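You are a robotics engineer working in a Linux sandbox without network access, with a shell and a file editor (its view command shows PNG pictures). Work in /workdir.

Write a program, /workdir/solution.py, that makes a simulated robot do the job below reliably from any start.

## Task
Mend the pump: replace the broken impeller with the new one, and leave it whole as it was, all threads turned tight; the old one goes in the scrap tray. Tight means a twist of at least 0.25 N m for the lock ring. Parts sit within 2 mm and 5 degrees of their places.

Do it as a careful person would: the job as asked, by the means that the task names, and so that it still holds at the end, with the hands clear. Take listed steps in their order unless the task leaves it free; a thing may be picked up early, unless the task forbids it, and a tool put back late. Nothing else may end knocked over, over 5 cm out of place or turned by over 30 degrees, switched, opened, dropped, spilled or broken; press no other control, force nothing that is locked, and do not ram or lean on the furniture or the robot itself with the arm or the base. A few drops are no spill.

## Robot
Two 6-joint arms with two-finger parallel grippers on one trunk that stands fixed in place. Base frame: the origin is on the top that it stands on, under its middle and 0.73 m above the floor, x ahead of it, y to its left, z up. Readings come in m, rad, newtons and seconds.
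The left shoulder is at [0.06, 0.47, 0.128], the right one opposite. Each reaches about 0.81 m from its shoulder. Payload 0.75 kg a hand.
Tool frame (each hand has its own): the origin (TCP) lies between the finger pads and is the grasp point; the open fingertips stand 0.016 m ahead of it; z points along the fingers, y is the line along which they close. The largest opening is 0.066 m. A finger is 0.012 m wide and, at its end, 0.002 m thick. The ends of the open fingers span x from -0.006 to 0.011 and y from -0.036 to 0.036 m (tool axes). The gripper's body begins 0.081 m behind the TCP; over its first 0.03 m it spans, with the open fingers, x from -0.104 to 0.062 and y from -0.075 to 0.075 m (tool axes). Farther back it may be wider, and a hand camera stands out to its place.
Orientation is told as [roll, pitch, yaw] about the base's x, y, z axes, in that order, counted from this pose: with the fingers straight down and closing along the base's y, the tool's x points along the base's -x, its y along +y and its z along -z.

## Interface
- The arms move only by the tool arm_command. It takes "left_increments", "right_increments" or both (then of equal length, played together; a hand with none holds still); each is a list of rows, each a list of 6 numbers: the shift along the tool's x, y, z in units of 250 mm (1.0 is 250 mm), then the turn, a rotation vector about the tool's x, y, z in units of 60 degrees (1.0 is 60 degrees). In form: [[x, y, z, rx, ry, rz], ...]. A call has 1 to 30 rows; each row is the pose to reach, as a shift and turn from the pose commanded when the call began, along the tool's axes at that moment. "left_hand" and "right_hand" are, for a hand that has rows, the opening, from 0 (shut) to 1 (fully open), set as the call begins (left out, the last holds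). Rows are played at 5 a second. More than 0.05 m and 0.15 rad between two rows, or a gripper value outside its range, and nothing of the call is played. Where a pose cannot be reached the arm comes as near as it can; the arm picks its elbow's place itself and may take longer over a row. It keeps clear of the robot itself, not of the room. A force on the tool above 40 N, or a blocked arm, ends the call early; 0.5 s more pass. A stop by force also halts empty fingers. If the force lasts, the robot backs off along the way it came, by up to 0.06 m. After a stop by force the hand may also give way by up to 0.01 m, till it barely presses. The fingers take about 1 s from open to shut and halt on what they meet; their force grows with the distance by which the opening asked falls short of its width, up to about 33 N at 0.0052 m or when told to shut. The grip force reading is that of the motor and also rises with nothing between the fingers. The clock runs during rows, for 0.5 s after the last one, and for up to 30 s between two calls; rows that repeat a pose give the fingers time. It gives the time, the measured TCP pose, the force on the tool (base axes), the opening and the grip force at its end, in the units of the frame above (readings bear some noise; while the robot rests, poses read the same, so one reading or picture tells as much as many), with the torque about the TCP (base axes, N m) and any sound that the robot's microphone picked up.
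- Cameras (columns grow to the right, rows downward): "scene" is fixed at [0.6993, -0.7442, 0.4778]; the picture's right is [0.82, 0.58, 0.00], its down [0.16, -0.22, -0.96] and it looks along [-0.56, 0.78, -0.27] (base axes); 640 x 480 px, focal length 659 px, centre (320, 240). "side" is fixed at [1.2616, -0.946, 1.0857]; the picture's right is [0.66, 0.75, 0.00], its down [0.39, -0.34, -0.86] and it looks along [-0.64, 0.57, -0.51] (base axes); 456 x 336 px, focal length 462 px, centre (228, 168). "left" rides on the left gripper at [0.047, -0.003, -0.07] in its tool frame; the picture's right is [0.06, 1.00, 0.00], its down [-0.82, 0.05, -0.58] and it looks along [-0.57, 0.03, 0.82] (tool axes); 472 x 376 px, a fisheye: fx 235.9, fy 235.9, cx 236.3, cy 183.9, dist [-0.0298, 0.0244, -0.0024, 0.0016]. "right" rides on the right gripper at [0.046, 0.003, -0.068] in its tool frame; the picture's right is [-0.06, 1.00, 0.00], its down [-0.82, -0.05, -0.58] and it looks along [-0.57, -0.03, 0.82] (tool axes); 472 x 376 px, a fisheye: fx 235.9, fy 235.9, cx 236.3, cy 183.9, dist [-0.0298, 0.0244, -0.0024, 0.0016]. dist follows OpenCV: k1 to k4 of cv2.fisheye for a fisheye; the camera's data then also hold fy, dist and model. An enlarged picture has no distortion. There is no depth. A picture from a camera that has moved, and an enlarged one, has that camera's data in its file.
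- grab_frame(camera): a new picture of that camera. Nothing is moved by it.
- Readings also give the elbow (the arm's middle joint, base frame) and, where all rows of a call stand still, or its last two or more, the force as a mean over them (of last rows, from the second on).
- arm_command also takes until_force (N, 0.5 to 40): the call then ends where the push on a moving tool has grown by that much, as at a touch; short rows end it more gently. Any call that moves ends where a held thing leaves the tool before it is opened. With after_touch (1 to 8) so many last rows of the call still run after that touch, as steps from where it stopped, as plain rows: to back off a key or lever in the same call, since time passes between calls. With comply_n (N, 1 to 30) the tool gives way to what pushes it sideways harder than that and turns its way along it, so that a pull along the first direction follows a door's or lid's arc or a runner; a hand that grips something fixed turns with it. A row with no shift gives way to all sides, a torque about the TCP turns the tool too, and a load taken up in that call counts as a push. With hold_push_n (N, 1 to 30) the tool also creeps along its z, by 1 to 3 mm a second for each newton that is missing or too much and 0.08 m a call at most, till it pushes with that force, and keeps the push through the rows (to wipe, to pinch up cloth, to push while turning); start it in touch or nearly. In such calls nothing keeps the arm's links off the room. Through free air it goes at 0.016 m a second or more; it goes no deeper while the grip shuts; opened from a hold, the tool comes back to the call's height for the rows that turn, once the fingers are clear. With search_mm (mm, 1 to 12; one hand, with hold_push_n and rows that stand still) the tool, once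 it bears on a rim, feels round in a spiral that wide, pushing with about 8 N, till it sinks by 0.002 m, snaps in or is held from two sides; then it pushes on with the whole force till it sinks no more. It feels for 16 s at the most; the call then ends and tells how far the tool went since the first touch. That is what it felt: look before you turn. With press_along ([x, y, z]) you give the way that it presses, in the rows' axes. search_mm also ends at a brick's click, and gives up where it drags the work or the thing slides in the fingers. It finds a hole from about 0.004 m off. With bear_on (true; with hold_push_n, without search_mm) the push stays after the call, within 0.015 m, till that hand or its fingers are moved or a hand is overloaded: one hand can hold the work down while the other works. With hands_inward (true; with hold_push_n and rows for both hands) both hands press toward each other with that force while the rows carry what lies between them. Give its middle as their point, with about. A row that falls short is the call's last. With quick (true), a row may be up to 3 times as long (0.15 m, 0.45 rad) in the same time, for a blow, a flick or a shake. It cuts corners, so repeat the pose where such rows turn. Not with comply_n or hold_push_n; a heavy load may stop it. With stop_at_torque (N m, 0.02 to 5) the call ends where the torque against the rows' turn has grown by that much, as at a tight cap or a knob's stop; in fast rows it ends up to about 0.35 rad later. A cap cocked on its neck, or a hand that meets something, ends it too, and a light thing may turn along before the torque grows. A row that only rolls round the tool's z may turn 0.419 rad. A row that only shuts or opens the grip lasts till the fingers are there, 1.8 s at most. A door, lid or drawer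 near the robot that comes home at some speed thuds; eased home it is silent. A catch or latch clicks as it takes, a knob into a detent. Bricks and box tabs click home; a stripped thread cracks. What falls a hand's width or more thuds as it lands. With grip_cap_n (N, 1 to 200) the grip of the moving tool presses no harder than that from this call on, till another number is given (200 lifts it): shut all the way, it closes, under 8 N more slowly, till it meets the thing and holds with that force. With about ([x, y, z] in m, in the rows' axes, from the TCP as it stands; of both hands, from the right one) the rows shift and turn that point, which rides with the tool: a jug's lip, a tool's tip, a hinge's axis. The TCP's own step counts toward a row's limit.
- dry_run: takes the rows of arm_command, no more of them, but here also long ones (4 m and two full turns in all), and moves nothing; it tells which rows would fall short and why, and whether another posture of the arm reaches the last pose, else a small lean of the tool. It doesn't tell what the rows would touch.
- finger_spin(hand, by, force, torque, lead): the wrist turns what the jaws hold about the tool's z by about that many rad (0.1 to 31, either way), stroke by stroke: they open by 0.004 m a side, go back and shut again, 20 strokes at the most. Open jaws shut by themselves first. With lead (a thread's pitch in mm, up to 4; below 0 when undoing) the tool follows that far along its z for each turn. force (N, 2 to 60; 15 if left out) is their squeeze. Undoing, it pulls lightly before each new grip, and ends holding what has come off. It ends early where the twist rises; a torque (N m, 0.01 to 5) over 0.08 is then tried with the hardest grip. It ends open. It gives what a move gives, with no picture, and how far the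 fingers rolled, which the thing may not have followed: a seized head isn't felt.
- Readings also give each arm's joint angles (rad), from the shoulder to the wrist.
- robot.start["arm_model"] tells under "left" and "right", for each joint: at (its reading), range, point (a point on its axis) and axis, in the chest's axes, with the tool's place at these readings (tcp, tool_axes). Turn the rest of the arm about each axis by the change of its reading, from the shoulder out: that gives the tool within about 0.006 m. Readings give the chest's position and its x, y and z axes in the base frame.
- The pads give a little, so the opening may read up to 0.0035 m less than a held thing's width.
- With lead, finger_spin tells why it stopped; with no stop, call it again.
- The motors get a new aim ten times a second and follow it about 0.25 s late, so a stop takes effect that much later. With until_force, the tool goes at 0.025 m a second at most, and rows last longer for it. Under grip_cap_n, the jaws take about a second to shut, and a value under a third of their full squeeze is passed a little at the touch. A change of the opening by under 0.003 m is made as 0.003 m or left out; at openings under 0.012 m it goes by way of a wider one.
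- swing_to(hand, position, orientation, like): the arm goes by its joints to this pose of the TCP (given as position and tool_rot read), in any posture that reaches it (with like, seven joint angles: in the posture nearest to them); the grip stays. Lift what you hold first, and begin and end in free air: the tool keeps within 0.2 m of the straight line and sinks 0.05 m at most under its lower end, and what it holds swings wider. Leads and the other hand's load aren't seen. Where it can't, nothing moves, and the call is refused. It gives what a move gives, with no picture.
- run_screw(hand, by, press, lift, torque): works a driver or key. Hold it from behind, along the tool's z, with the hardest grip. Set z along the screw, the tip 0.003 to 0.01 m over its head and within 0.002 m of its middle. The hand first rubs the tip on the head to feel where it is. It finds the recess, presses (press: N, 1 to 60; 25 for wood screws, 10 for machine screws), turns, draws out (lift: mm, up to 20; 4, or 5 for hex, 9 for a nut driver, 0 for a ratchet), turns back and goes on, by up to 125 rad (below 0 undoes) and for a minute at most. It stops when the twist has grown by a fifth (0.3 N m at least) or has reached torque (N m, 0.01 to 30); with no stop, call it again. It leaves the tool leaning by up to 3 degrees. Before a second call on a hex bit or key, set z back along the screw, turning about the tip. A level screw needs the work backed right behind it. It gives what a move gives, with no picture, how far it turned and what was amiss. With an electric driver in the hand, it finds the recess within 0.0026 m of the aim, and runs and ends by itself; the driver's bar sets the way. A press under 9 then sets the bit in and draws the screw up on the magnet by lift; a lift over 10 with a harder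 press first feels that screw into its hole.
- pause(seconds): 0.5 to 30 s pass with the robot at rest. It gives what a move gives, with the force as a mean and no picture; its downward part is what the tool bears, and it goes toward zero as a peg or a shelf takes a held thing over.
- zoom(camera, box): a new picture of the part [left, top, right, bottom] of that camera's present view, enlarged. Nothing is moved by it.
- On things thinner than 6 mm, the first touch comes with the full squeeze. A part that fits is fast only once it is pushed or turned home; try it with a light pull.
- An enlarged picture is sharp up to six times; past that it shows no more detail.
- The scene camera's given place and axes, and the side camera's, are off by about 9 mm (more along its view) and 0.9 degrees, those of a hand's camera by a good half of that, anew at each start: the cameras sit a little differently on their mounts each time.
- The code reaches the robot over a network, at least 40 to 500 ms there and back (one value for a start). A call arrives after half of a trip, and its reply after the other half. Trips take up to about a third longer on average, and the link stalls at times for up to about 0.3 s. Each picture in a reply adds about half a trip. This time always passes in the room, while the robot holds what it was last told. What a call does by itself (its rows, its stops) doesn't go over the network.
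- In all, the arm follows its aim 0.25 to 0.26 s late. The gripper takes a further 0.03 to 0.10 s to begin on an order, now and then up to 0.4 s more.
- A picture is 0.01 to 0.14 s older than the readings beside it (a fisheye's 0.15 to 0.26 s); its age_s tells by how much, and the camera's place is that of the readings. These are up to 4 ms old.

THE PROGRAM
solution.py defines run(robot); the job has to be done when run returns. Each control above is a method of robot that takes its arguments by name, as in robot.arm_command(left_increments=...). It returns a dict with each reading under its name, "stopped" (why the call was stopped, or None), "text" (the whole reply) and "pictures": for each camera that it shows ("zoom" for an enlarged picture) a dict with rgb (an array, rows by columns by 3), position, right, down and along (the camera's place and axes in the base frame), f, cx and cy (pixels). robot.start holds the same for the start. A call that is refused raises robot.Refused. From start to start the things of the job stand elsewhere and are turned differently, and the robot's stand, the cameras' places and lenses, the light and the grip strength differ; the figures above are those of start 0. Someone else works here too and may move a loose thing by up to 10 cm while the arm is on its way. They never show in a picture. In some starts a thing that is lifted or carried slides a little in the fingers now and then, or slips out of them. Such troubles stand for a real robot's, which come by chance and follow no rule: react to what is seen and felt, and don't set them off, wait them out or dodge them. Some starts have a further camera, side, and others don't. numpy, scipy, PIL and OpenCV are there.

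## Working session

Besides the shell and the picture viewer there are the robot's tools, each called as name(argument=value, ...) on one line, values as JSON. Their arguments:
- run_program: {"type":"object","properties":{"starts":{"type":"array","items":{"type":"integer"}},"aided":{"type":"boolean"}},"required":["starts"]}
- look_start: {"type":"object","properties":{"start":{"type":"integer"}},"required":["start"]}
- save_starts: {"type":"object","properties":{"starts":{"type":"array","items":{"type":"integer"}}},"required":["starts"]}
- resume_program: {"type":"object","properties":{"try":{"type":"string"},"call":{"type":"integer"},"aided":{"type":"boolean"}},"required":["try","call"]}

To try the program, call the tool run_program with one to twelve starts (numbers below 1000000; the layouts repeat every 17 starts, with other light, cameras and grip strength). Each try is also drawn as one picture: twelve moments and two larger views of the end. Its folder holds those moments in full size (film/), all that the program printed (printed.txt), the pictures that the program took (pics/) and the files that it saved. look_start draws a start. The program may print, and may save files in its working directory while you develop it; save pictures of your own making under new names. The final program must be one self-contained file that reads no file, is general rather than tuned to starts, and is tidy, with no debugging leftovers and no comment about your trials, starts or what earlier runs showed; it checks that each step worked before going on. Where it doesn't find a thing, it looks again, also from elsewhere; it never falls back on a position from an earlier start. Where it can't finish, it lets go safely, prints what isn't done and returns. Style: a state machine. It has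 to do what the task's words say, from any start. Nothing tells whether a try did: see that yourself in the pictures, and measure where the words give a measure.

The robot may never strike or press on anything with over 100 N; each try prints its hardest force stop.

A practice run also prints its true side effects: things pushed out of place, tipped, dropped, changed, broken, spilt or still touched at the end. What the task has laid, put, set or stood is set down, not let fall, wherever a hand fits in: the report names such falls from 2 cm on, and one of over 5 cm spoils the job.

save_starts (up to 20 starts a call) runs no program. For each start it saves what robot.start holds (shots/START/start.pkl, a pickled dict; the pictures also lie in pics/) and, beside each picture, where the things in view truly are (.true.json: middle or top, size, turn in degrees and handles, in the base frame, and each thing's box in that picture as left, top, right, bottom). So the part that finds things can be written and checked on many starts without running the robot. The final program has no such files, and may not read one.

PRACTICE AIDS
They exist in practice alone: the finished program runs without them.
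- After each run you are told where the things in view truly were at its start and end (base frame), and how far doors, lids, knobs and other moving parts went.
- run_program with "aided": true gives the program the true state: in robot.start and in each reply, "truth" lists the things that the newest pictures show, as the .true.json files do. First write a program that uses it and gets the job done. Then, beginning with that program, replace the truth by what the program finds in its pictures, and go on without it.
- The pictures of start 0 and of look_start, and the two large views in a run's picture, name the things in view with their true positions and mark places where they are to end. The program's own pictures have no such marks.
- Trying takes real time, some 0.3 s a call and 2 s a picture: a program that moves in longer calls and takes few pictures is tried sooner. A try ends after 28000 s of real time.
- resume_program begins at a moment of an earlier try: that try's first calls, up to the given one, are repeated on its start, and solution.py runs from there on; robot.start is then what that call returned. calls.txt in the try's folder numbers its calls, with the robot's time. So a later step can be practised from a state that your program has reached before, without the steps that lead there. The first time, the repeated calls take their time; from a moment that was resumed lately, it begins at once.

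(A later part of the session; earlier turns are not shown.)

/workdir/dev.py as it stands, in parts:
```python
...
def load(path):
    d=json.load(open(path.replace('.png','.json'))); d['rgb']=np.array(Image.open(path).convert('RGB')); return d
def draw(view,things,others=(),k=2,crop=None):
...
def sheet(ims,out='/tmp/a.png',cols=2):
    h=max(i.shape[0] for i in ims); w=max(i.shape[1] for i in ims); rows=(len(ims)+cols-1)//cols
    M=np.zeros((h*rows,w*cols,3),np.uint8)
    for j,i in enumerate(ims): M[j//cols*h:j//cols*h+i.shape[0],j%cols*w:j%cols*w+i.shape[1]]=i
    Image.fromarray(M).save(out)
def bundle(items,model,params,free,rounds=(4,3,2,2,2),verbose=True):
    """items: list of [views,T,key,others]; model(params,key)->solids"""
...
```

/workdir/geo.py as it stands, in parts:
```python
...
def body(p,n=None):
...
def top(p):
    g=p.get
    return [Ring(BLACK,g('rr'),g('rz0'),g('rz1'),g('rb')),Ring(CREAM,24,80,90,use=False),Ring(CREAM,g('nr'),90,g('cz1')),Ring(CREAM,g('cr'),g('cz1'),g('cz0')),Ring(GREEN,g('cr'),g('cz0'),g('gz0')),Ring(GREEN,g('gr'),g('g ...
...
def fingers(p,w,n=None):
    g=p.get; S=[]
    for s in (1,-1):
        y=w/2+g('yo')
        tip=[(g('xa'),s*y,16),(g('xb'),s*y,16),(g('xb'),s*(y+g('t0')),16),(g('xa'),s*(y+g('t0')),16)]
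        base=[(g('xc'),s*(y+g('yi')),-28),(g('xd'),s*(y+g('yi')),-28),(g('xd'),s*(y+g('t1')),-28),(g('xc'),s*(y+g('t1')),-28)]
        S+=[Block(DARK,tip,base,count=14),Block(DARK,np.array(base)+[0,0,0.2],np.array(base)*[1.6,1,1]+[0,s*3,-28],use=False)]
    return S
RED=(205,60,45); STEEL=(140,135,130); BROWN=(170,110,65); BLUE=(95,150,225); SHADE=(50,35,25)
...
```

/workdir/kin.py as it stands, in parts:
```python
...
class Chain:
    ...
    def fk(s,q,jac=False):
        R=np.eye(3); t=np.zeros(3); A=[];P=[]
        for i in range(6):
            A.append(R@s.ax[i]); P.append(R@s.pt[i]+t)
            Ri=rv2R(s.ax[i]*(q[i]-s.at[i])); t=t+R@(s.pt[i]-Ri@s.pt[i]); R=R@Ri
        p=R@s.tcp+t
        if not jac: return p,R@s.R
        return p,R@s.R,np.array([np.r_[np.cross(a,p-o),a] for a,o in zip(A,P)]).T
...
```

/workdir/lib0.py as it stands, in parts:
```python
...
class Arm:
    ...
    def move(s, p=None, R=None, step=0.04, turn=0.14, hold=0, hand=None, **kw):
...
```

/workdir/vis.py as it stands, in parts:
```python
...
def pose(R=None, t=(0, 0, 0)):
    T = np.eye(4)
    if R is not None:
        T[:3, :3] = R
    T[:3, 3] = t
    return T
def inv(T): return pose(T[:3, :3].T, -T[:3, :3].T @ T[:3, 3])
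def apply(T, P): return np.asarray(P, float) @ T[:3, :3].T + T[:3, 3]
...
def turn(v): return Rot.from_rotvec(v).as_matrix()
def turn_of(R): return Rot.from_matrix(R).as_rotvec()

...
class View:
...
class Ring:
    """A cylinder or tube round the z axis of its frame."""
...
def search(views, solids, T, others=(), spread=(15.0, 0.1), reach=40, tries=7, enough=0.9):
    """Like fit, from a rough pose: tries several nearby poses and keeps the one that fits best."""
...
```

```bash
cd /workdir
python3 -c "
import pickle,numpy as np
np.set_printoptions(suppress=True,precision=2)
for k in range(17):
    s=pickle.load(open(f'shots/{k}/start.pkl','rb')); print(k,np.array(s['left_position']),np.array(s['right_position']),s['chest position'],np.array(s['arm_model']['left']['point'][0]),np.array(s['arm_model']['right']['point'][0]))
print(s['arm_model']['left'])
"
cat > a1.py <<'E'
from dev import *; from geo import *; from kin import *; import pickle,sys
out={}
for k in (1,3,5,8,12,15):
    D=pickle.load(open(f'runs/023_start{k}/log.pkl','rb')); ims=[]
    for arm in ('left','right'):
        L=[l for l in D['log'] if l['arm']==arm]; l=L[0]; v=View(l['pic'])
        T,sh=search([v],fingers(F,l['w']),l['tool'],spread=(7,0.01),reach=40,tries=5); X=inv(T)@l['tool']; print(k,arm,X[:3,3].round(1),round(sh,2))
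        for l in L:
            if l['tag']!='pump': continue
            v=View(l['pic']); v.T=l['tool']@X@inv(l['tool'])@v.T
            Pt=np.array(l['truth']['pump body']['centre'])*1000; Pt[2]=0
            P,sh=search([v],body(G)+top(G),pose(t=Pt),[(fingers(F,l['w']),l['tool'])],spread=(15,0.07),reach=50,tries=7,enough=0.7)
            true=pose(t=Pt)@inv(P)@l['tool']
            print('  ',(l['tool'][:3,3]-Pt).round(0),'err',(true[:3,3]-l['tool'][:3,3]).round(1),np.degrees(turn_of(true[:3,:3]@l['tool'][:3,:3].T)).round(1),round(sh,2))
            out.setdefault((k,arm),[]).append(dict(q=l['q'],qc=l['qc'],tool=l['tool'],true=true,P=P,sh=sh,cam=inv(l['tool'])@v.T))
            ims.append(cv2.resize(draw(v,[(body(G)+top(G),P)],[(fingers(F,l['w']),l['tool'])],k=1),(380,380)))
    sheet(ims,f'/tmp/s{k}.png',5)
pickle.dump(out,open('/tmp/a1.pkl','wb'))
E
time python3 a1.py
```

```text
0 [0.34 0.31 0.28] [ 0.3  -0.47  0.33] [-0.0, 0.0, 0.128] [ 0.06  0.47 -0.05] [ 0.06 -0.47 -0.05]
1 [0.32 0.15 0.27] [ 0.4  -0.47  0.27] [-0.0001, 0.0001, 0.1278] [ 0.06  0.47 -0.05] [ 0.06 -0.47 -0.05]
2 [0.28 0.21 0.32] [ 0.3  -0.47  0.33] [-0.0001, 0.0002, 0.1282] [ 0.06  0.47 -0.05] [ 0.06 -0.47 -0.05]
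3 [0.34 0.11 0.27] [ 0.33 -0.12  0.27] [-0.0002, -0.0, 0.1279] [ 0.06  0.47 -0.05] [ 0.06 -0.47 -0.05]
4 [0.36 0.3  0.27] [ 0.29 -0.04  0.27] [-0.0001, -0.0, 0.128] [ 0.06  0.47 -0.05] [ 0.06 -0.47 -0.05]
5 [0.32 0.27 0.28] [ 0.29 -0.05  0.27] [0.0001, -0.0001, 0.1279] [ 0.06  0.47 -0.05] [ 0.06 -0.47 -0.05]
6 [0.37 0.33 0.27] [ 0.3  -0.47  0.33] [0.0002, -0.0001, 0.1281] [ 0.06  0.47 -0.05] [ 0.06 -0.47 -0.05]
7 [0.33 0.25 0.27] [ 0.29 -0.05  0.27] [-0.0001, -0.0001, 0.1281] [ 0.06  0.47 -0.05] [ 0.06 -0.47 -0.05]
8 [0.29 0.2  0.27] [ 0.29 -0.04  0.27] [0.0001, -0.0, 0.1281] [ 0.06  0.47 -0.05] [ 0.06 -0.47 -0.05]
9 [0.3  0.19 0.27] [ 0.28 -0.07  0.27] [0.0001, 0.0, 0.128] [ 0.06  0.47 -0.05] [ 0.06 -0.47 -0.05]
10 [0.31 0.17 0.3 ] [ 0.34 -0.11  0.27] [0.0002, 0.0, 0.1281] [ 0.06  0.47 -0.05] [ 0.06 -0.47 -0.05]
11 [0.33 0.26 0.27] [ 0.28 -0.07  0.27] [-0.0002, -0.0, 0.128] [ 0.06  0.47 -0.05] [ 0.06 -0.47 -0.05]
12 [0.33 0.13 0.27] [ 0.32 -0.16  0.27] [0.0, 0.0001, 0.128] [ 0.06  0.47 -0.05] [ 0.06 -0.47 -0.05]
13 [0.28 0.31 0.35] [ 0.3  -0.47  0.33] [0.0002, 0.0001, 0.1279] [ 0.06  0.47 -0.05] [ 0.06 -0.47 -0.05]
14 [0.33 0.26 0.28] [ 0.3  -0.47  0.33] [-0.0, -0.0002, 0.1281] [ 0.06  0.47 -0.05] [ 0.06 -0.47 -0.05]
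15 [0.34 0.48 0.31] [ 0.3  -0.47  0.33] [-0.0, 0.0, 0.1278] [ 0.06  0.47 -0.05] [ 0.06 -0.47 -0.05]
16 [0.27 0.23 0.34] [ 0.29 -0.03  0.27] [-0.0, -0.0001, 0.1279] [ 0.06  0.47 -0.05] [ 0.06 -0.47 -0.05]
{'at': [0.85224, -0.07941, 0.00017, 1.29329, 0.00105, 1.93854, 0.85172], 'range': [[-3.05433, 3.05433], [-1.81514, 1.22173], [0.0, 0.0], [0.03491, 3.10669], [-3.05433, 3.05433], [-1.8326, 2.19911], [-3.05433, 3.05433]], 'point': [[0.06, 0.47, -0.048], [0.06, 0.47, 0.0], [0.06, 0.47, 0.0], [0.0834, 0.4432, 0.3038], [0.2068, 0.3022, 0.3737], [0.2684, 0.2316, 0.4087], [0.2676, 0.2324, 0.3039]], 'axis': [[0.0, 0.0, -1.0], [0.7528, 0.6583, 0.0], [0.0, 0.0, 0.0], [0.7528, 0.6583, 0.0], [-0.6168, 0.7053, -0.3495], [0.753, 0.658, -0.001], [0.0078, -0.0075, 0.9999]], 'slides': [False, False, False, False, False, False, False], 'tcp': [0.2669, 0.2331, 0.2089], 'tool_axes': [[-1.0, 0.0, 0.0071], [0.0001, 1.0, 0.0075], [-0.0071, 0.0075, -0.9999]]}
1 left [-9.9  6.4 -0.8] 0.96
   [  0.  63. 237.] err [4.  8.8 1. ] [ 1.6 -0.6  1.8] 0.67
   [ -0.  -1. 229.] err [4.1 7.1 0. ] [ 1.7 -0.6  1.7] 0.69
   [  0.  -3. 180.] err [4.4 4.9 0.4] [ 1.9 -0.6  1.5] 0.72
   [ -0. -40. 193.] err [ 4.4  5.8 -1. ] [ 1.8 -0.5  1.2] 0.78
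   [  2.  -1. 180.] err [ 3.5  3.4 -0.6] [ 1.9 -0.5  0.6] 0.72
   [  1.   0. 188.] err [ 6.2  5.6 -0.8] [ 1.8 -0.6  1.8] 0.75
   [  1.  31. 193.] err [4.2 5.  1.5] [ 1.8 -0.9  1.2] 0.69
   [ 83.  59. 187.] err [1.9 5.7 0.8] [2.3 0.3 1. ] 0.73
   [ 88. 100. 112.] err [ 1.1 13.4  2.3] [-0.3 -1.3  1.8] 0.54
   [  1. 111. 130.] err [5.5 6.8 0.1] [ 1.8 -0.4  1.3] 0.62
1 right [-1.2 -1.8  3.1] 0.94
   [  0. -82. 194.] err [ 1.7 -7.   1.6] [-0.1  0.7 -1.6] 0.8
   [  1.  -0. 188.] err [ 2.1 -4.1  0.9] [-0.2  0.7 -1.3] 0.82
   [ 52. -26. 187.] err [ 0.8 -2.7  1.8] [ 0.   0.7 -1.2] 0.84
   [ -0. -30. 193.] err [ 3.1 -3.6  2.2] [ 0.1  0.3 -1.4] 0.86
   [   2. -112.  139.] err [ 1.5 -4.5  1.4] [-0.3  0.7 -1.4] 0.75
3 left [ 0.4 -3.4 -3.8] 0.97
   [  2.  64. 240.] err [-2.8 10.7  5.4] [-0.3  4.   8.1] 0.68
   [  0.  -0. 227.] err [-2.6 10.9  5.1] [-0.   4.   7.1] 0.68
   [ -1.  -4. 182.] err [-2.7  4.9  9.7] [-0.2  4.1  7.4] 0.68
   [  2. -37. 191.] err [-2.5  9.5  2.9] [-0.1  4.1  7.1] 0.76
   [  3.  -3. 182.] err [-4.6  4.2  4.2] [-0.3  3.9  6.7] 0.73
   [ -2.   2. 185.] err [-1.8  4.5  3.3] [0.3 3.9 8.9] 0.73
   [  0.  29. 194.] err [-2.7  5.5  3.9] [-0.2  2.2  6.9] 0.7
   [ 85.  59. 189.] err [-4.1  4.5  5. ] [-0.7  4.2  7.9] 0.72
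   [ 85.  99. 113.] err [-0.9 -4.2 10.3] [1.8 3.6 7.3] 0.62
   [  1. 112. 129.] err [14.9  3.8  2.4] [0.  3.8 2.1] 0.44
3 right [-4.   1.9  0.9] 0.98
   [  2. -81. 191.] err [-4.1 -1.5  1.2] [ 1.2 -0.6  4.8] 0.78
   [  1.  -1. 190.] err [-2.8 -1.8  2.3] [ 1.2 -0.7  4.5] 0.8
   [ 51. -25. 186.] err [-8.1  7.   0.9] [ 1.  -0.7  5.5] 0.87
   [  0. -31. 193.] err [-0.1  4.9  0.3] [2.  0.7 4.2] 0.85
   [   0. -104.  143.] err [-2.2  6.3  2.9] [ 0.4 -0.5  4.8] 0.8
5 left [-0.1  1.2  0.4] 0.98
   [ -0.  62. 238.] err [-1.8  0.2  4.6] [-1.1  0.2  1. ] 0.66
   [  5.   6. 236.] err [-1.7 -0.   5. ] [-1.3  0.2  0.6] 0.67
   [ -3.  -6. 182.] err [-2.  -1.5  5.4] [-1.2  0.4  0.4] 0.7
   [  2. -39. 188.] err [-2.4 -0.8  5.3] [-1.2  0.2  0.2] 0.82
   [-14. -21. 178.] err [-2.4 -2.   5.4] [-1.4  0.2  0.3] 0.72
   [  5.  -2. 186.] err [-1.6 -0.6  5.2] [-1.   0.1  0.6] 0.72
   [ -1.  29. 193.] err [-2.2 -1.5  3.8] [-1.   0.   0.6] 0.69
   [ 24.  31. 177.] err [-1.9 -1.2  4.2] [-1.   0.1  0.6] 0.74
   [ 84. 100. 108.] err [-1.  -0.7  5.4] [-0.1  0.2  0.3] 0.61
   [  0. 110. 132.] err [-2.3 -1.2  4.7] [-0.8  0.2  0.5] 0.66
5 right [-0.6 -2.8  3.9] 0.98
   [  6. -71. 199.] err [-0.9 -1.8  0.2] [-0.5  0.4  3.8] 0.78
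   [  6.   7. 196.] err [-0.8 -2.1 -0.9] [-0.4  0.4  4. ] 0.86
   [ 43. -43. 182.] err [-1.2 -1.9  0.6] [-0.3  0.3  4. ] 0.8
   [  7. -39. 191.] err [-1.  -2.2  0.1] [-0.1  1.3  3.9] 0.81
   [ -12. -126.  118.] err [-0.5 -1.5  0.8] [-1.   0.4  3.9] 0.74
8 left [-1.1 -1.9  1.6] 0.94
   [  2.  61. 237.] err [ 3.6 10.5  1.1] [ 1.7  1.2 -0.1] 0.65
   [  7.   7. 234.] err [3.5 9.4 0.5] [ 1.7  1.2 -0.2] 0.7
   [ -5.  -6. 182.] err [4.3 8.  1.7] [ 2.1  1.  -0.3] 0.69
   [ -1. -38. 186.] err [ 4.5  8.9 -0. ] [ 1.9  1.  -0.3] 0.77
   [-16. -22. 177.] err [4.3 7.9 0.1] [ 1.9  1.  -0.1] 0.7
   [  4.  -4. 186.] err [4.1 8.5 0.2] [2.3 0.9 0.1] 0.73
   [ -1.  31. 194.] err [4.1 8.  3. ] [ 1.8  1.1 -0.1] 0.7
   [ 26.  29. 174.] err [3.8 8.5 1. ] [ 1.9  1.2 -0.1] 0.64
   [ 84. 100. 110.] err [ 3.3 10.   2.6] [ 1.8  1.6 -0. ] 0.6
   [ -0. 109. 132.] err [3.6 9.  0.7] [2.  1.1 0.3] 0.62
8 right [ 5.9  1.8 -4.5] 0.98
   [ 24. -73. 203.] err [ 5.7 -7.3 -1.6] [-2.4 -0.7  2.9] 0.8
   [  8.   5. 193.] err [ 3.7 -7.4 -5.6] [-2.9 -0.7  2.5] 0.84
   [ 47. -34. 181.] err [ 4.  -3.1 -1.9] [-2.5 -0.9  3.1] 0.85
   [ 22. -30. 192.] err [ 2.7 -7.  -5.6] [-2.7 -0.1  2.5] 0.82
   [  -6. -108.  110.] err [ 5.  -5.7 -1.3] [-2.7 -0.8  3.6] 0.75
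12 left [-2.8 -1.8 -2.9] 0.97
   [ -0.  62. 236.] err [-7.   3.8  6.3] [-1.6  4.8  2.7] 0.68
   [  0.   1. 229.] err [-5.6  4.1  6.9] [-1.6  4.8  2. ] 0.69
   [ -1.  -4. 183.] err [-5.5  2.4  7.7] [-1.7  4.9  2.7] 0.68
   [  2. -38. 190.] err [-4.6  3.4  7.2] [-1.6  4.9  2.2] 0.77
   [  1.  -3. 181.] err [-6.   2.1  6.5] [-1.7  5.   2.7] 0.73
   [ -0.   0. 185.] err [-5.4  2.4  6.6] [-1.6  4.8  3. ] 0.74
   [ -0.  30. 194.] err [-5.2  2.6  6. ] [-1.7  4.2  2.8] 0.7
   [ 83.  59. 190.] err [-5.1  2.   6.8] [-2.4  4.4  3.4] 0.72
   [ 89. 100. 110.] err [-5.8 -0.4  9.5] [-1.4  3.6  4.1] 0.64
   [ -1. 112. 130.] err [-7.8  2.3  5.9] [-1.6  4.6  4.8] 0.6
12 right [ 5.2  0.2 -6.3] 0.98
   [  0. -81. 195.] err [  0.7 -12.8  -0.1] [-2.1  3.7 -4.9] 0.8
   [  0.  -1. 190.] err [  2.6 -12.4  -1.4] [-2.2  3.7 -4.7] 0.86
   [ 53. -26. 186.] err [  1.8 -10.5  -0.2] [-1.8  3.8 -4.6] 0.86
   [  1. -31. 194.] err [  3.7 -10.9   1.6] [-2.3  2.5 -4.3] 0.85
   [   0. -108.  140.] err [  1.8 -12.7  -0.1] [-2.   3.8 -5.6] 0.77
15 left [-6.8  4.7 10.7] 0.96
   [  0.  60. 238.] err [0.6 6.2 3.6] [-0.   1.6 -0.4] 0.65
   [  0.   2. 229.] err [1.3 5.6 3. ] [ 0.1  1.6 -0.6] 0.7
   [ -1.  -2. 186.] err [1.3 4.5 3.3] [ 0.1  1.5 -0.2] 0.73
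   [  2. -38. 187.] err [1.6 5.1 3.1] [ 0.2  1.6 -0.7] 0.82
   [  2.  -3. 183.] err [0.8 2.8 2.7] [ 0.2  1.5 -0.8] 0.73
   [ -0.   0. 185.] err [2.8 4.2 2.9] [ 0.4  1.7 -0.4] 0.79
   [  1.  31. 193.] err [1.  4.7 3.7] [-0.   1.9 -0.4] 0.71
   [ 84.  58. 190.] err [1.2 5.1 3. ] [-0.2  1.8 -0.3] 0.7
   [ 86. 103. 112.] err [-1.   9.4  1.2] [-1.4  1.3  0.5] 0.77
   [  1. 110. 129.] err [0.2 4.5 3.1] [0.7 1.6 0.1] 0.6
15 right [ 0.   1.5 -2.1] 0.97
   [ -0. -81. 196.] err [ 6.2 -2.  -1.2] [-1.6 -3.   0.5] 0.8
   [ -2.   1. 188.] err [ 5.  -1.  -2.4] [-1.6 -2.9 -0.3] 0.82
   [ 52. -28. 186.] err [ 5.4 -0.8 -1.1] [-1.7 -2.9  0.2] 0.83
   [ -1. -39. 188.] err [ 3.8 -0.1 -1.1] [-1.4 -3.1 -0.6] 0.85
   [ 10. -50. 168.] err [ 5.8 -0.8 -0.8] [-1.7 -2.9  0.6] 0.77
real	1m6.212s
user	1m3.554s
sys	0m1.902s
```

```bash
cd /workdir && cat > a2.py <<'E'
from dev import *; from kin import *; import pickle
from scipy.optimize import least_squares
s0=pickle.load(open('shots/0/start.pkl','rb')); C=Chain(s0,'left'); L=np.load('runs/015_start0/log.npy')
tau=np.array([C.fk(l[6:12],True)[2].T@l[12:18] for l in L]); off=L[:,:6]-L[:,6:12]
for j in range(6):
    a,b=np.polyfit(off[:,j],tau[:,j],1); print(j,'k',round(a,1),'off0',round(-b/a*1e3,1),'res mrad',round(np.std(tau[:,j]-a*off[:,j]-b)/abs(a)*1e3,2),'tau sd',tau[:,j].std().round(3),tau[:,j].min().round(2),tau[:,j].max().round(2))
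out=pickle.load(open('/tmp/a1.pkl','rb'))
for (k,arm),M in out.items():
    C=Chain(pickle.load(open(f'shots/{k}/start.pkl','rb')),arm); M=[m for m in M if m['sh']>0.645]
    def res(x,pr=True):
        r=[]
        for m in M:
            p,R=C.fk(m['q']+x[:6]); T=pose(R,p*1000)@pose(t=[47,0,-70])@pose(turn(x[6:9]))@pose(t=[-47,0,70])@pose(t=x[9:12])
            Pp=T@inv(m['tool'])@m['P']; Pt=m['true']@inv(m['tool'])@m['P']
            r+=list(apply(Pp,[0,0,80])-apply(Pt,[0,0,80]))+list(np.degrees(turn_of(Pp[:3,:3]))*2)
        return np.r_[r,x[:6]/0.05,x[6:9]/0.01,x[9:12]/1] if pr else np.reshape(r,(-1,6))
    x=least_squares(res,np.zeros(12)).x; print(k,arm,'dq',np.degrees(x[:6]).round(1),'cam',np.degrees(x[6:9]).round(1),x[9:].round(1),'rms',res(x,False).std(0).round(1),np.abs(res(x,False)).max(0).round(1))
E
python3 a2.py
```

```text
0 k -44.6 off0 -4.0 res mrad 5.73 tau sd 0.272 -0.57 0.63
1 k -33.9 off0 -8.5 res mrad 15.38 tau sd 0.689 -1.48 1.45
2 k -142.4 off0 -0.8 res mrad 6.88 tau sd 1.071 -2.67 2.41
3 k -32.9 off0 11.3 res mrad 3.38 tau sd 0.137 -0.32 0.33
4 k -54.5 off0 1.2 res mrad 11.69 tau sd 0.655 -1.78 1.75
5 k -2.3 off0 -2.8 res mrad 10.37 tau sd 0.025 -0.06 0.07
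1 left dq [-0.3  0.4 -0.5 -1.1  1.6  0.9] cam [ 0.1  0.3 -0. ] [ 0.9 -0.1 -0.4] rms [0.9 1.  0.7 0.4 0.4 0.7] [2.3 2.1 0.9 0.8 1.  1.3]
1 right dq [-0.5 -0.7  0.9  0.4  0.   0.9] cam [-0.2 -0.   0.1] [-0.1 -0.3 -0.5] rms [0.7 1.3 0.5 0.4 0.2 0.3] [1.1 2.4 0.9 0.6 0.2 0.6]
3 left dq [-1.4 -0.6  0.   3.8  1.2  6.2] cam [ 0.2  0.1 -0.4] [1.7 0.4 0.2] rms [0.9 2.2 2.2 0.4 0.1 1.3] [2.3 3.4 4.5 1.4 0.5 2.3]
3 right dq [ 0.9 -0.3  0.3 -0.7 -0.9 -3.6] cam [-0.3 -0.3 -0.1] [-0.1 -0.2 -0.9] rms [2.8 3.6 0.5 1.  0.2 0.7] [4.5 4.6 0.8 1.7 0.5 1.8]
5 left dq [ 0.2 -0.8  0.2  0.2 -0.6  0.6] cam [0.3 0.1 0. ] [ 0.1 -0.1 -0.3] rms [0.4 0.5 0.3 0.3 0.1 0.4] [0.9 0.8 0.5 0.7 0.4 1.1]
5 right dq [-0.   0.1 -0.2  0.2  0.7 -3.8] cam [-0.  -0.1 -0.1] [ 0.1 -0.1  0. ] rms [0.1 0.1 0.5 0.4 0.1 0.1] [0.2 0.2 0.7 0.8 0.3 0.2]
8 left dq [-0.9  0.1 -0.2  0.1  2.2 -1. ] cam [ 0.3  0.1 -0. ] [ 0.3  0.3 -0.1] rms [0.5 0.6 0.6 0.2 0.2 0.3] [0.9 1.5 1.  0.4 0.3 0.5]
8 right dq [-0.   1.3 -1.4 -1.7  2.7 -3. ] cam [-0.1 -0.3 -0.1] [ 0.5 -0.2 -0.1] rms [0.5 1.7 1.6 0.5 0.3 0.2] [1.  3.1 2.5 0.7 0.6 0.6]
12 left dq [-1.5 -1.3  0.9  5.  -0.3  1.5] cam [ 0.1  0.1 -0.1] [0.5 0.3 0.1] rms [0.7 0.6 0.6 0.2 0.2 0.4] [1.8 0.8 0.8 0.5 0.3 0.6]
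12 right dq [-2.  -0.4  0.8  3.2  2.3  2.8] cam [-0.1 -0.1  0.2] [ 0.2 -0.5 -0.3] rms [0.9 0.8 0.7 0.1 0.3 0.2] [1.6 1.3 0.9 0.2 0.6 0.7]
15 left dq [-1.  -0.7  0.6  1.4  0.4 -1.5] cam [ 0.2  0.  -0. ] [ 1.   0.4 -0.6] rms [0.5 1.  0.5 0.7 0.3 0.5] [0.9 2.6 1.1 1.8 0.4 1. ]
15 right dq [ 0.6  0.3 -0.1 -3.2  0.4  0.2] cam [0.  0.3 0. ] [-0.6 -0.  -0.6] rms [0.2 0.7 0.4 0.2 0.2 0.2] [0.4 1.  0.6 0.6 0.3 0.3]
```

View /tmp/s3.png

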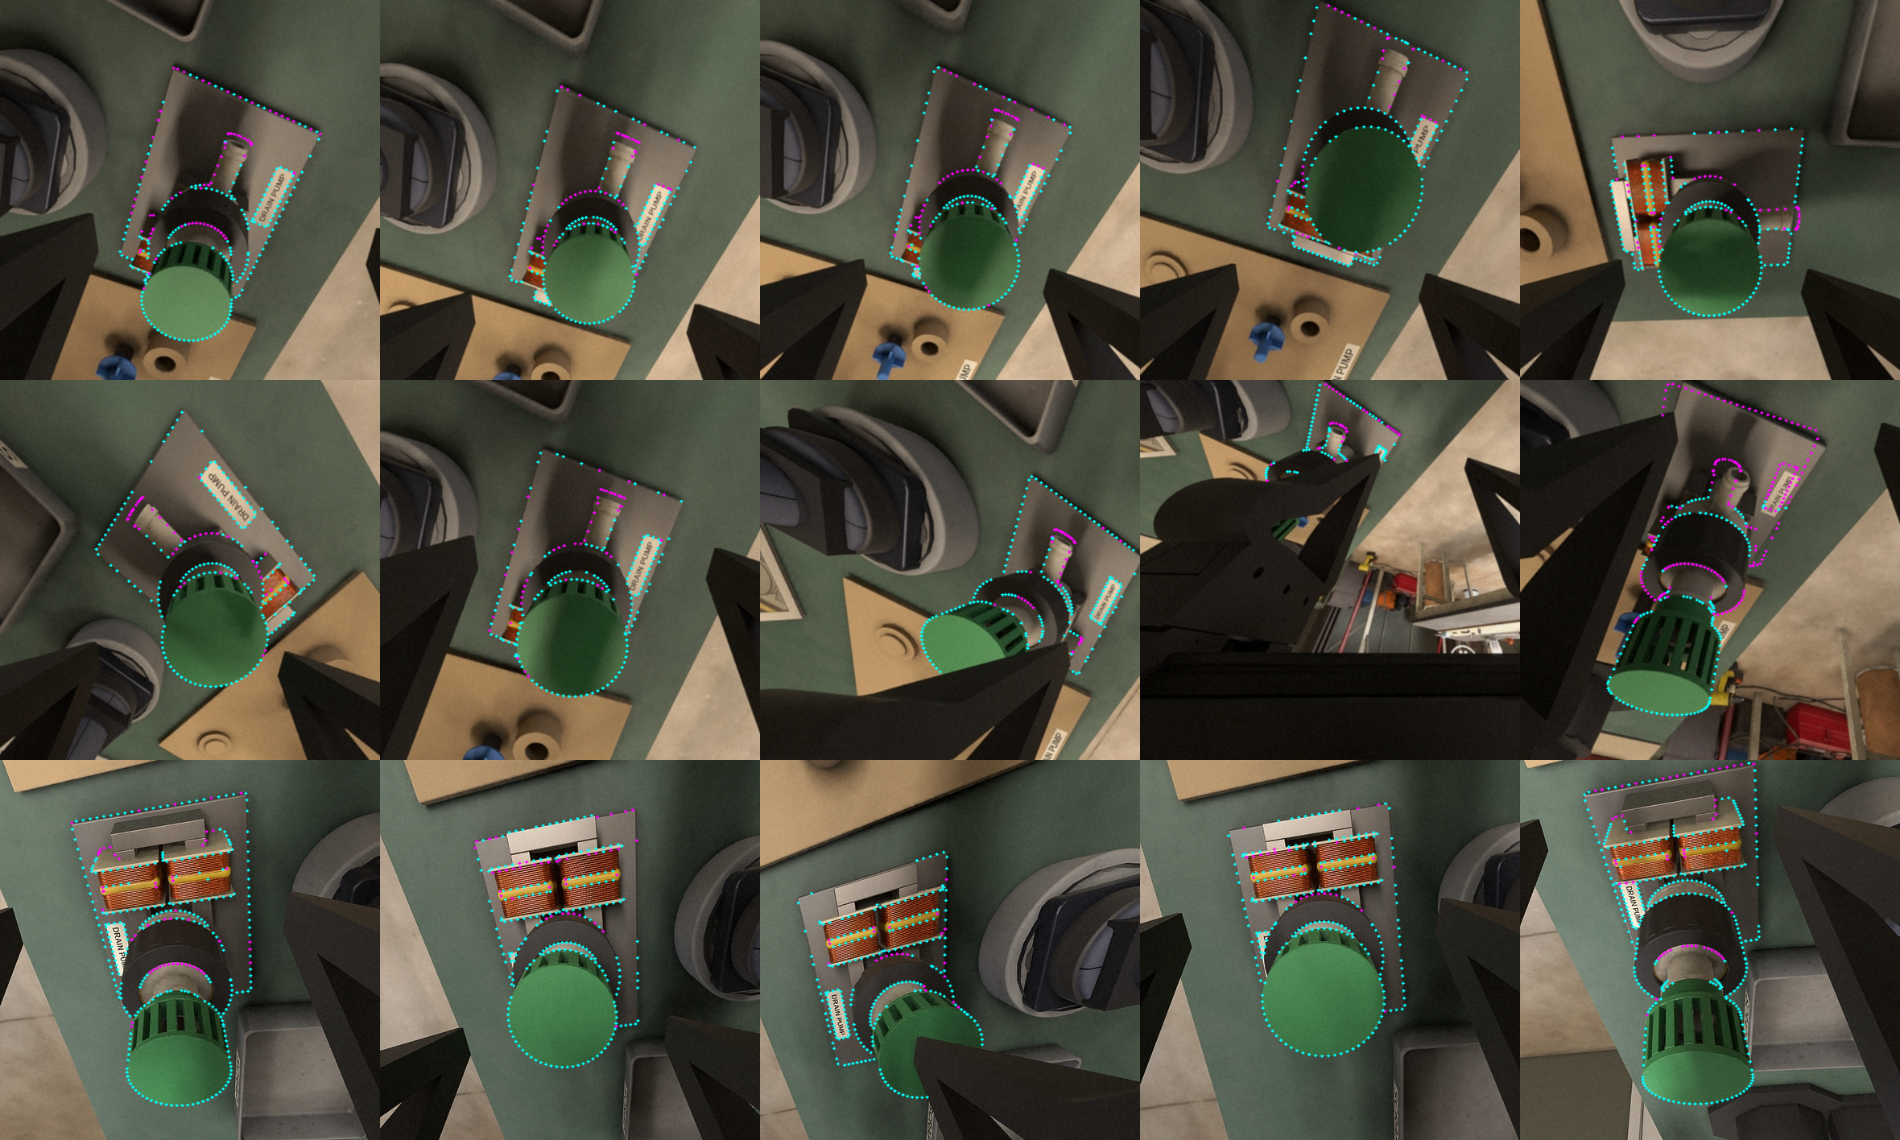

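```bash
cd /workdir && cat > a3.py <<'E'
from dev import *; import pickle
out=pickle.load(open('/tmp/a1.pkl','rb'))
for k in (3,8,12):
    D=pickle.load(open(f'runs/023_start{k}/log.pkl','rb'))
    for l in D['log']:
        if l['tag']=='pump' and (l['arm']=='right' or k==3):
            v=View(l['pic']); print(k,l['arm'],(inv(l['tool'])@v.T)[:3,3].round(1),l['pic'].get('age_s'),(l['q']*1000).round(0))
E
python3 a3.py; head -12 runs/023_start3/calls.txt; head -12 runs/023_start12/calls.txt
```

```text
3 left [ 47.4  -3.  -69.7] 0.212 [1385.  197. 1275.   -4. 1679.   -5.]
3 left [ 47.7  -3.2 -70.1] 0.213 [1413.  442.  952.   -2. 1753.    5.]
3 left [ 48.1  -2.9 -69.3] 0.214 [1415.  441. 1104.   -2. 1607.   -6.]
3 left [ 47.4  -3.  -70.3] 0.216 [1418.  587.  828.    2. 1721.   -1.]
3 left [ 47.5  -2.  -69.9] 0.201 [1411.  431. 1117.   -8. 1594. 1199.]
3 left [ 47.4  -3.3 -69.9] 0.205 [ 1417.   414.  1137.    -2.  1599. -1200.]
3 left [ 47.7  -3.  -70. ] 0.19 [1404.  544.  922.   -4. 1966.   -2.]
3 left [ 48.   -2.5 -69.6] 0.191 [1198.  284. 1322.    2. 1536.   -4.]
3 left [ 48.3  -3.1 -69.7] 0.192 [1164.  204. 1696.   -2. 1237.    7.]
3 left [ 48.   -3.2 -70.1] 0.193 [1360.   73. 1817.    2. 1250.    2.]
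3 right [ 46.9   2.9 -70.6] 0.21 [1376.  133. 1528.   -0. 1485.  -11.]
3 right [ 47.2   3.1 -70.1] 0.211 [1410.  412. 1123.   -0. 1604.    5.]
3 right [ 47.4   2.2 -70.6] 0.212 [1295.  360. 1216.    0. 1562.   -5.]
3 right [ 47.6   3.5 -70.3] 0.19 [1404.  538.  936.   -7. 1963.    4.]
3 right [ 47.9   3.  -70.2] 0.191 [1366.   87. 1748.    3. 1312.   -1.]
8 right [ 46.4   3.9 -70.6] 0.217 [1257.  398. 1103.  -19. 1635.  -29.]
8 right [ 46.7   3.2 -71.6] 0.201 [1326.  828.  382.  -10. 1934.  -15.]
8 right [ 48.    3.1 -70.6] 0.23 [1228.  598.  844.    7. 1699.    6.]
8 right [ 47.6   2.8 -72.5] 0.227 [1276.  882.  292.   10. 2140.   -4.]
8 right [ 48.1   2.9 -69.8] 0.199 [1298.  261. 1624.  -21. 1212.   27.]
12 right [ 45.9   2.7 -70.2] 0.208 [1378.  132. 1517.    2. 1501.   -8.]
12 right [ 46.6   2.8 -70.6] 0.205 [1416.  414. 1120.  -11. 1607.    5.]
12 right [ 47.6   2.8 -70.7] 0.211 [1292.  365. 1212.   -5. 1571.   -3.]
12 right [ 47.4   3.2 -70.6] 0.218 [1402.  534.  940.   -4. 1958.    3.]
12 right [ 48.2   3.  -69.8] 0.222 [1366.   74. 1776.   -2. 1296.   -1.]
1 0.1 s zoom
2 0.2 s zoom
3 2.6 s arm_command
4 2.7 s grab_frame
5 4.7 s arm_command
6 4.7 s zoom
7 6.0 s arm_command
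8 6.0 s zoom
9 7.0 s arm_command
10 7.1 s zoom
11 8.1 s arm_command
12 8.1 s zoom
1 0.2 s zoom
2 0.5 s zoom
3 3.2 s arm_command
4 3.4 s grab_frame
5 5.7 s arm_command
6 5.9 s zoom
7 7.4 s arm_command
8 7.7 s zoom
9 8.9 s arm_command
10 9.2 s zoom
11 10.4 s arm_command
12 10.7 s zoom
```

```bash
cd /workdir
python3 -c "
from dev import *; import pickle
ims=[]
for k in (1,3,5,8,12,15):
    D=pickle.load(open(f'runs/023_start{k}/log.pkl','rb'))
    ims+=[l['pic']['rgb'] for l in D['log'] if l['tag'] in('survey','wide')]
sheet(ims,'/tmp/a.png',4)"
```

```text
(no output)
```

View /tmp/a.png

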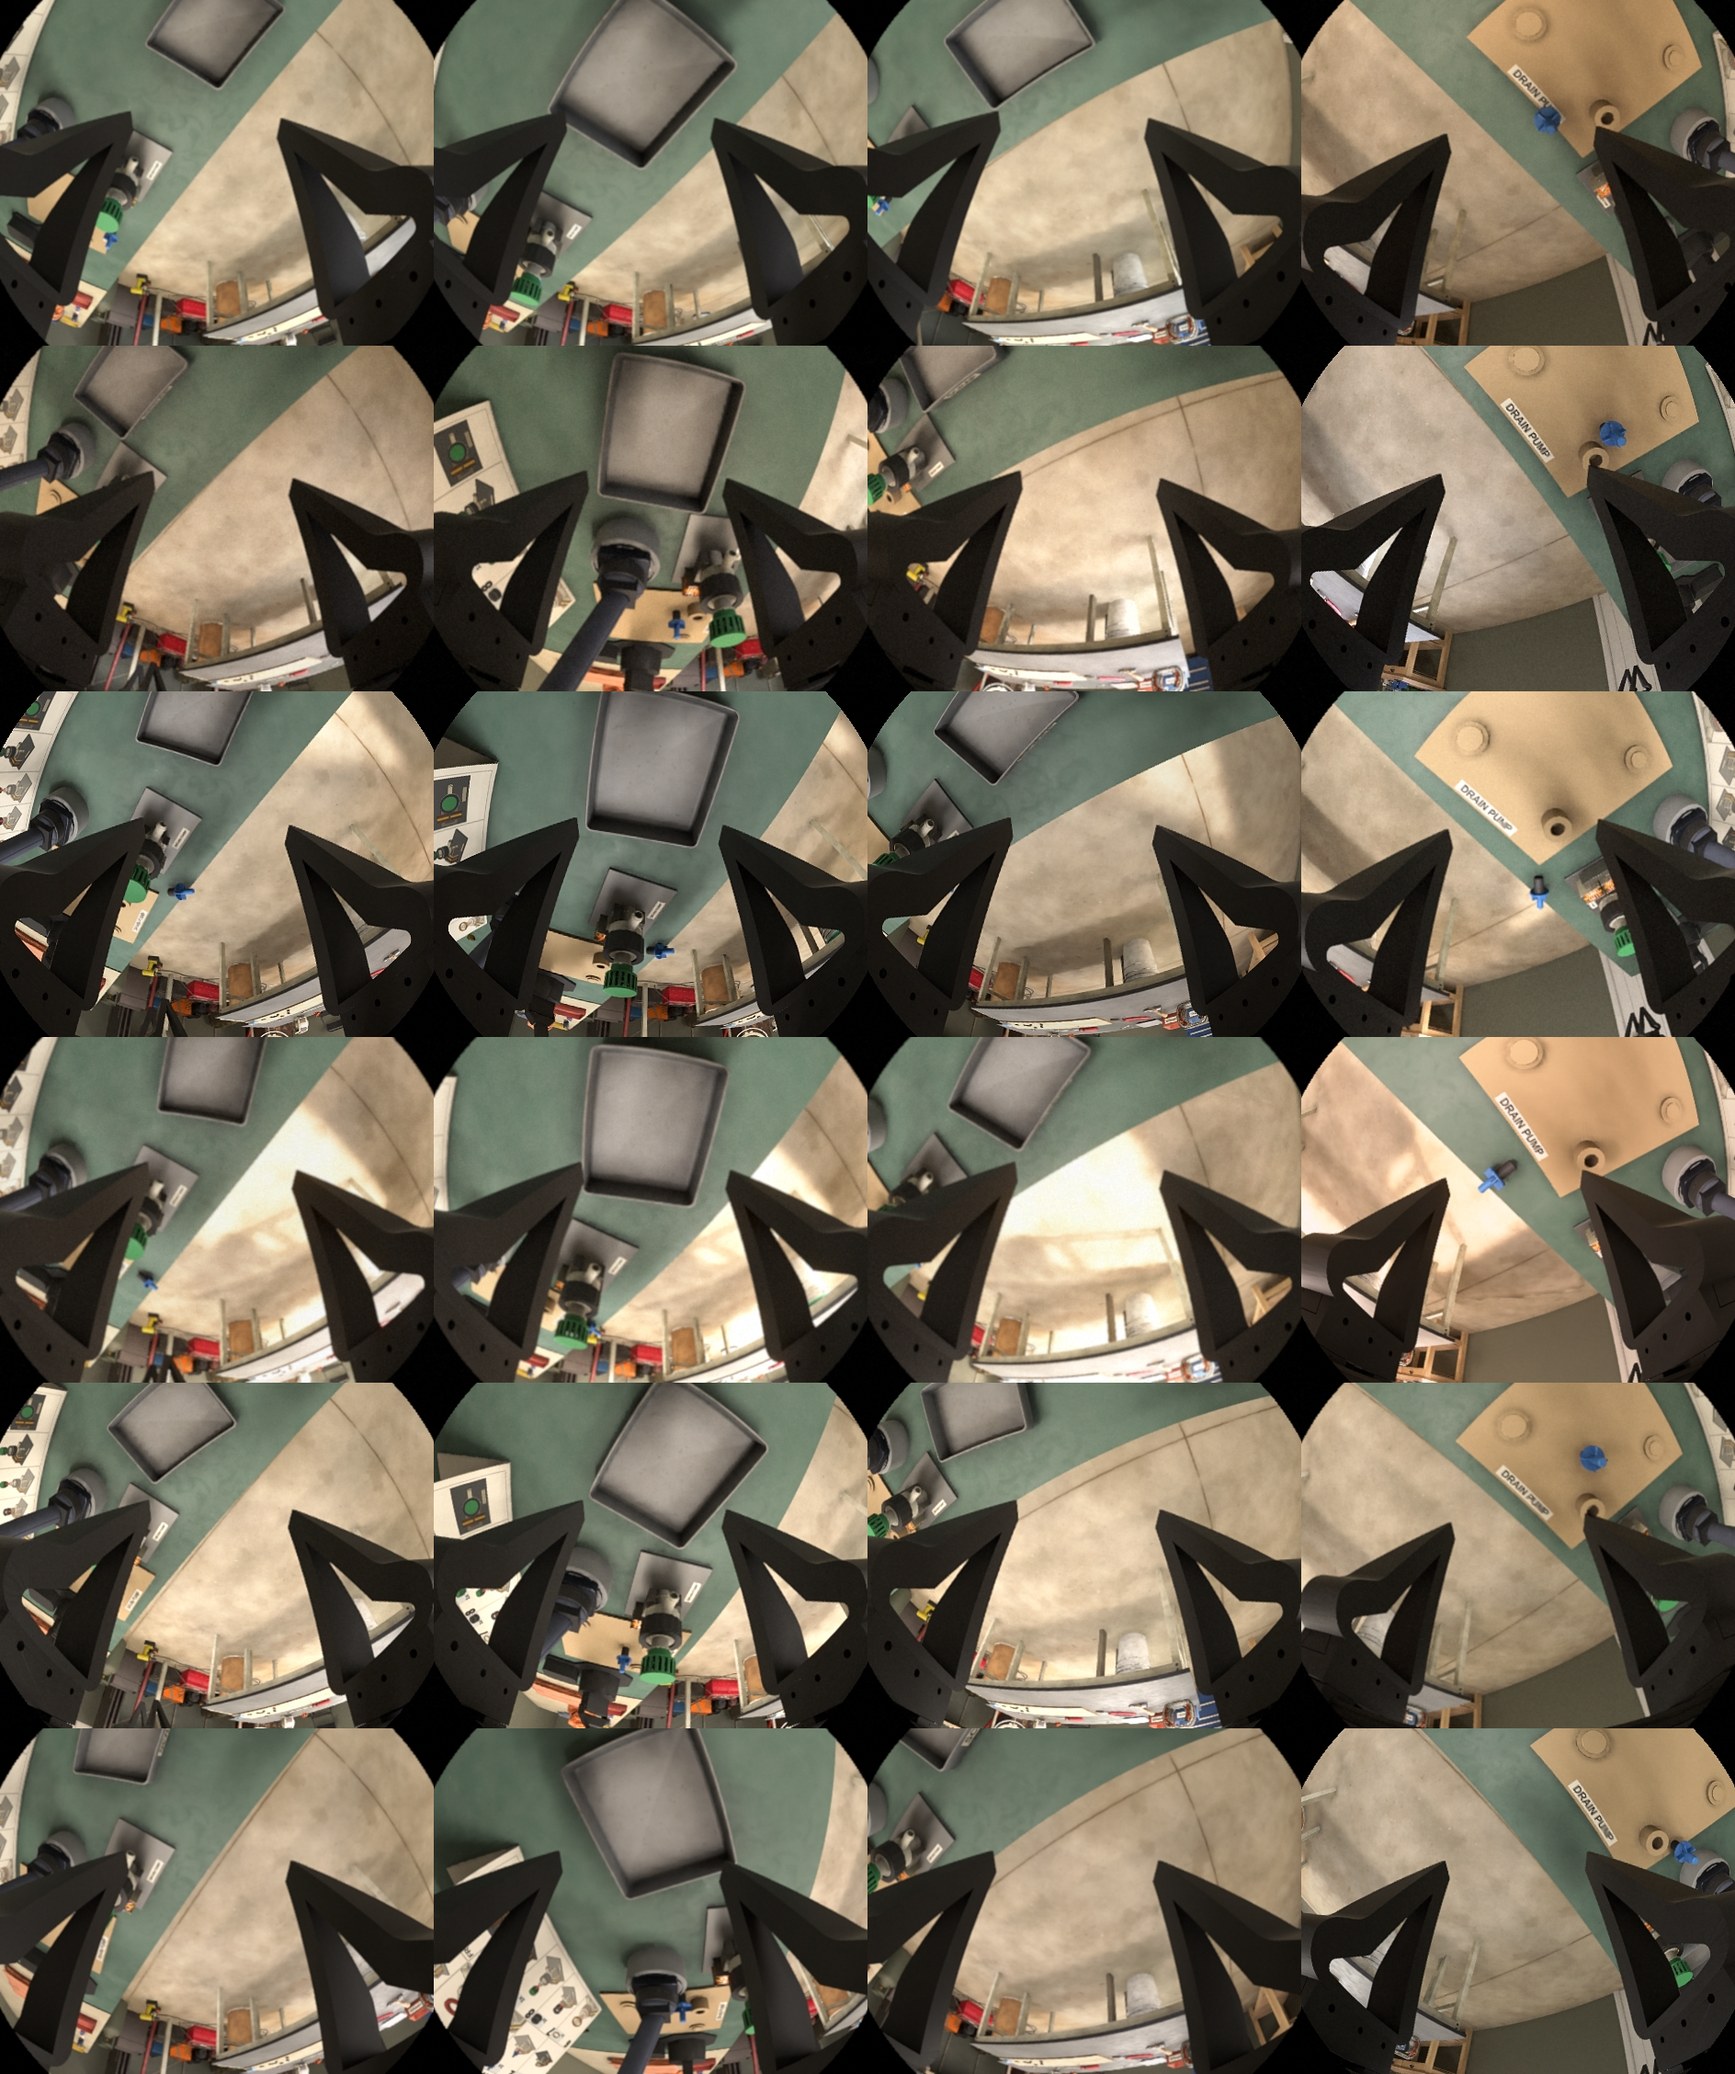

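```bash
cd /workdir
cat > a4.py <<'E'
from dev import *; from geo import *; import pickle,glob
def imp(p,c=BLUE):
    g=p.get; return [Ring(BLACK,g('rm'),0.3,g('d0')),Ring(c,g('rd'),g('d0'),g('d1')),Ring(c,g('rs'),g('d1'),g('sh')),Ring(c,g('rt'),g('sh'),64)]
def pl(p,z=0):
    g=p.get; return [Ring(STEEL,g('rp'),z,z+5),Ring(STEEL,25,z+5,z+8),Ring(RED,g('ro'),z+8,z+g('st'),g('ri')),Ring(SHADE,g('ri'),z+8,z+8.5,use=False),Ring((150,75,60),g('rb'),z+8,z+19.5,g('rh'),use=False),Ring(STEEL,g('rb'),z+19.5,z+20,g('rh'))]
def bodym(p):
    g=p.get; return body(p)+[Ring(CREAM,g('br'),66,g('zt'),g('bore')),Ring((150,135,110),g('bore')-.05,60,g('zt')-2,g('bore')-.4,use=False),Ring((150,135,110),g('bore')-.1,60,66.2,use=False)]
items=[];ims=[]
def add(v,T,key,others,model,p,**kw):
    T,sh=search([v],model(p,key),T,others,**{**dict(spread=(10,0.04),reach=50,tries=5,enough=0.75),**kw}); print(key,round(sh,2),end='; ')
    if sh>0.5: items.append([[v],T,key,others])
# impeller
p=dict(rm=9,d0=27,d1=29,rd=18,rs=5.9,sh=62.7,rt=4.6)
model=lambda p,key:imp(p)
for k in (1,3,12,15):
    for l in pickle.load(open(f'runs/023_start{k}/log.pkl','rb'))['log']:
        if l['tag']=='new': c=np.array(l['truth']['new impeller']['centre'])*1000; add(View(l['pic']),pose(t=c-[0,0,32]),'n',[],model,p,reach=80)
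for l in pickle.load(open('runs/018_start0/log.pkl','rb'))[1:5]: add(View(l['pic'],l['T']),pose(t=(170,-99,8)),'n',[(fingers(F,l['w']),l['tool'])],model,p)
add(View(load('runs/018_start0/pics/328_zoom.png')),pose(t=(166,-93,93)),'n',[],model,p,reach=80)
add(View(load('runs/018_start0/pics/340_zoom.png')),pose(t=(185,49,90)),'n',[],model,p,reach=80)
p=bundle(items,model,p,['rm','d0','d1','rs','sh','rt'])
ims+=[cv2.resize(draw(i[0][0],[(model(p,0),i[1])],i[3],k=1),None,fx=.8,fy=.8) for i in items[-6:]]
sheet(ims,'/tmp/a.png',3)
E
python3 a4.py; for f in 013_start0/pics/131 017_start0/pics/272 018_start0/pics/343; do python3 -c "
import json;d=json.load(open('runs/${f}_zoom.json'));print({k:v for k,v in d.items() if k in('f','position','cx','cy','along')})"; done
```

```text
n 0.9; n 0.9; n 0.97; n 0.95; n 0.8; n 0.79; n 0.97; n 0.9; n 0.93; n 0.97; n 0.92; n 0.91; n 0.38; n 0.81; rm=9.00(3.00) d0=27.88(1.65) d1=29.15(1.90) rs=5.89(0.22) sh=62.08(1.94) rt=4.51(1.47)
{'position': [0.6993, -0.7442, 0.4778], 'along': [-0.5571, 0.7847, -0.2719], 'f': 6880.6, 'cx': 53.9, 'cy': -605.2}
{'position': [0.6993, -0.7442, 0.4778], 'along': [-0.5571, 0.7847, -0.2719], 'f': 4795.6, 'cx': 130.9, 'cy': -192.7}
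{'position': [0.6993, -0.7442, 0.4778], 'along': [-0.5571, 0.7847, -0.2719], 'f': 5410.4, 'cx': 106.7, 'cy': -400.0}
```

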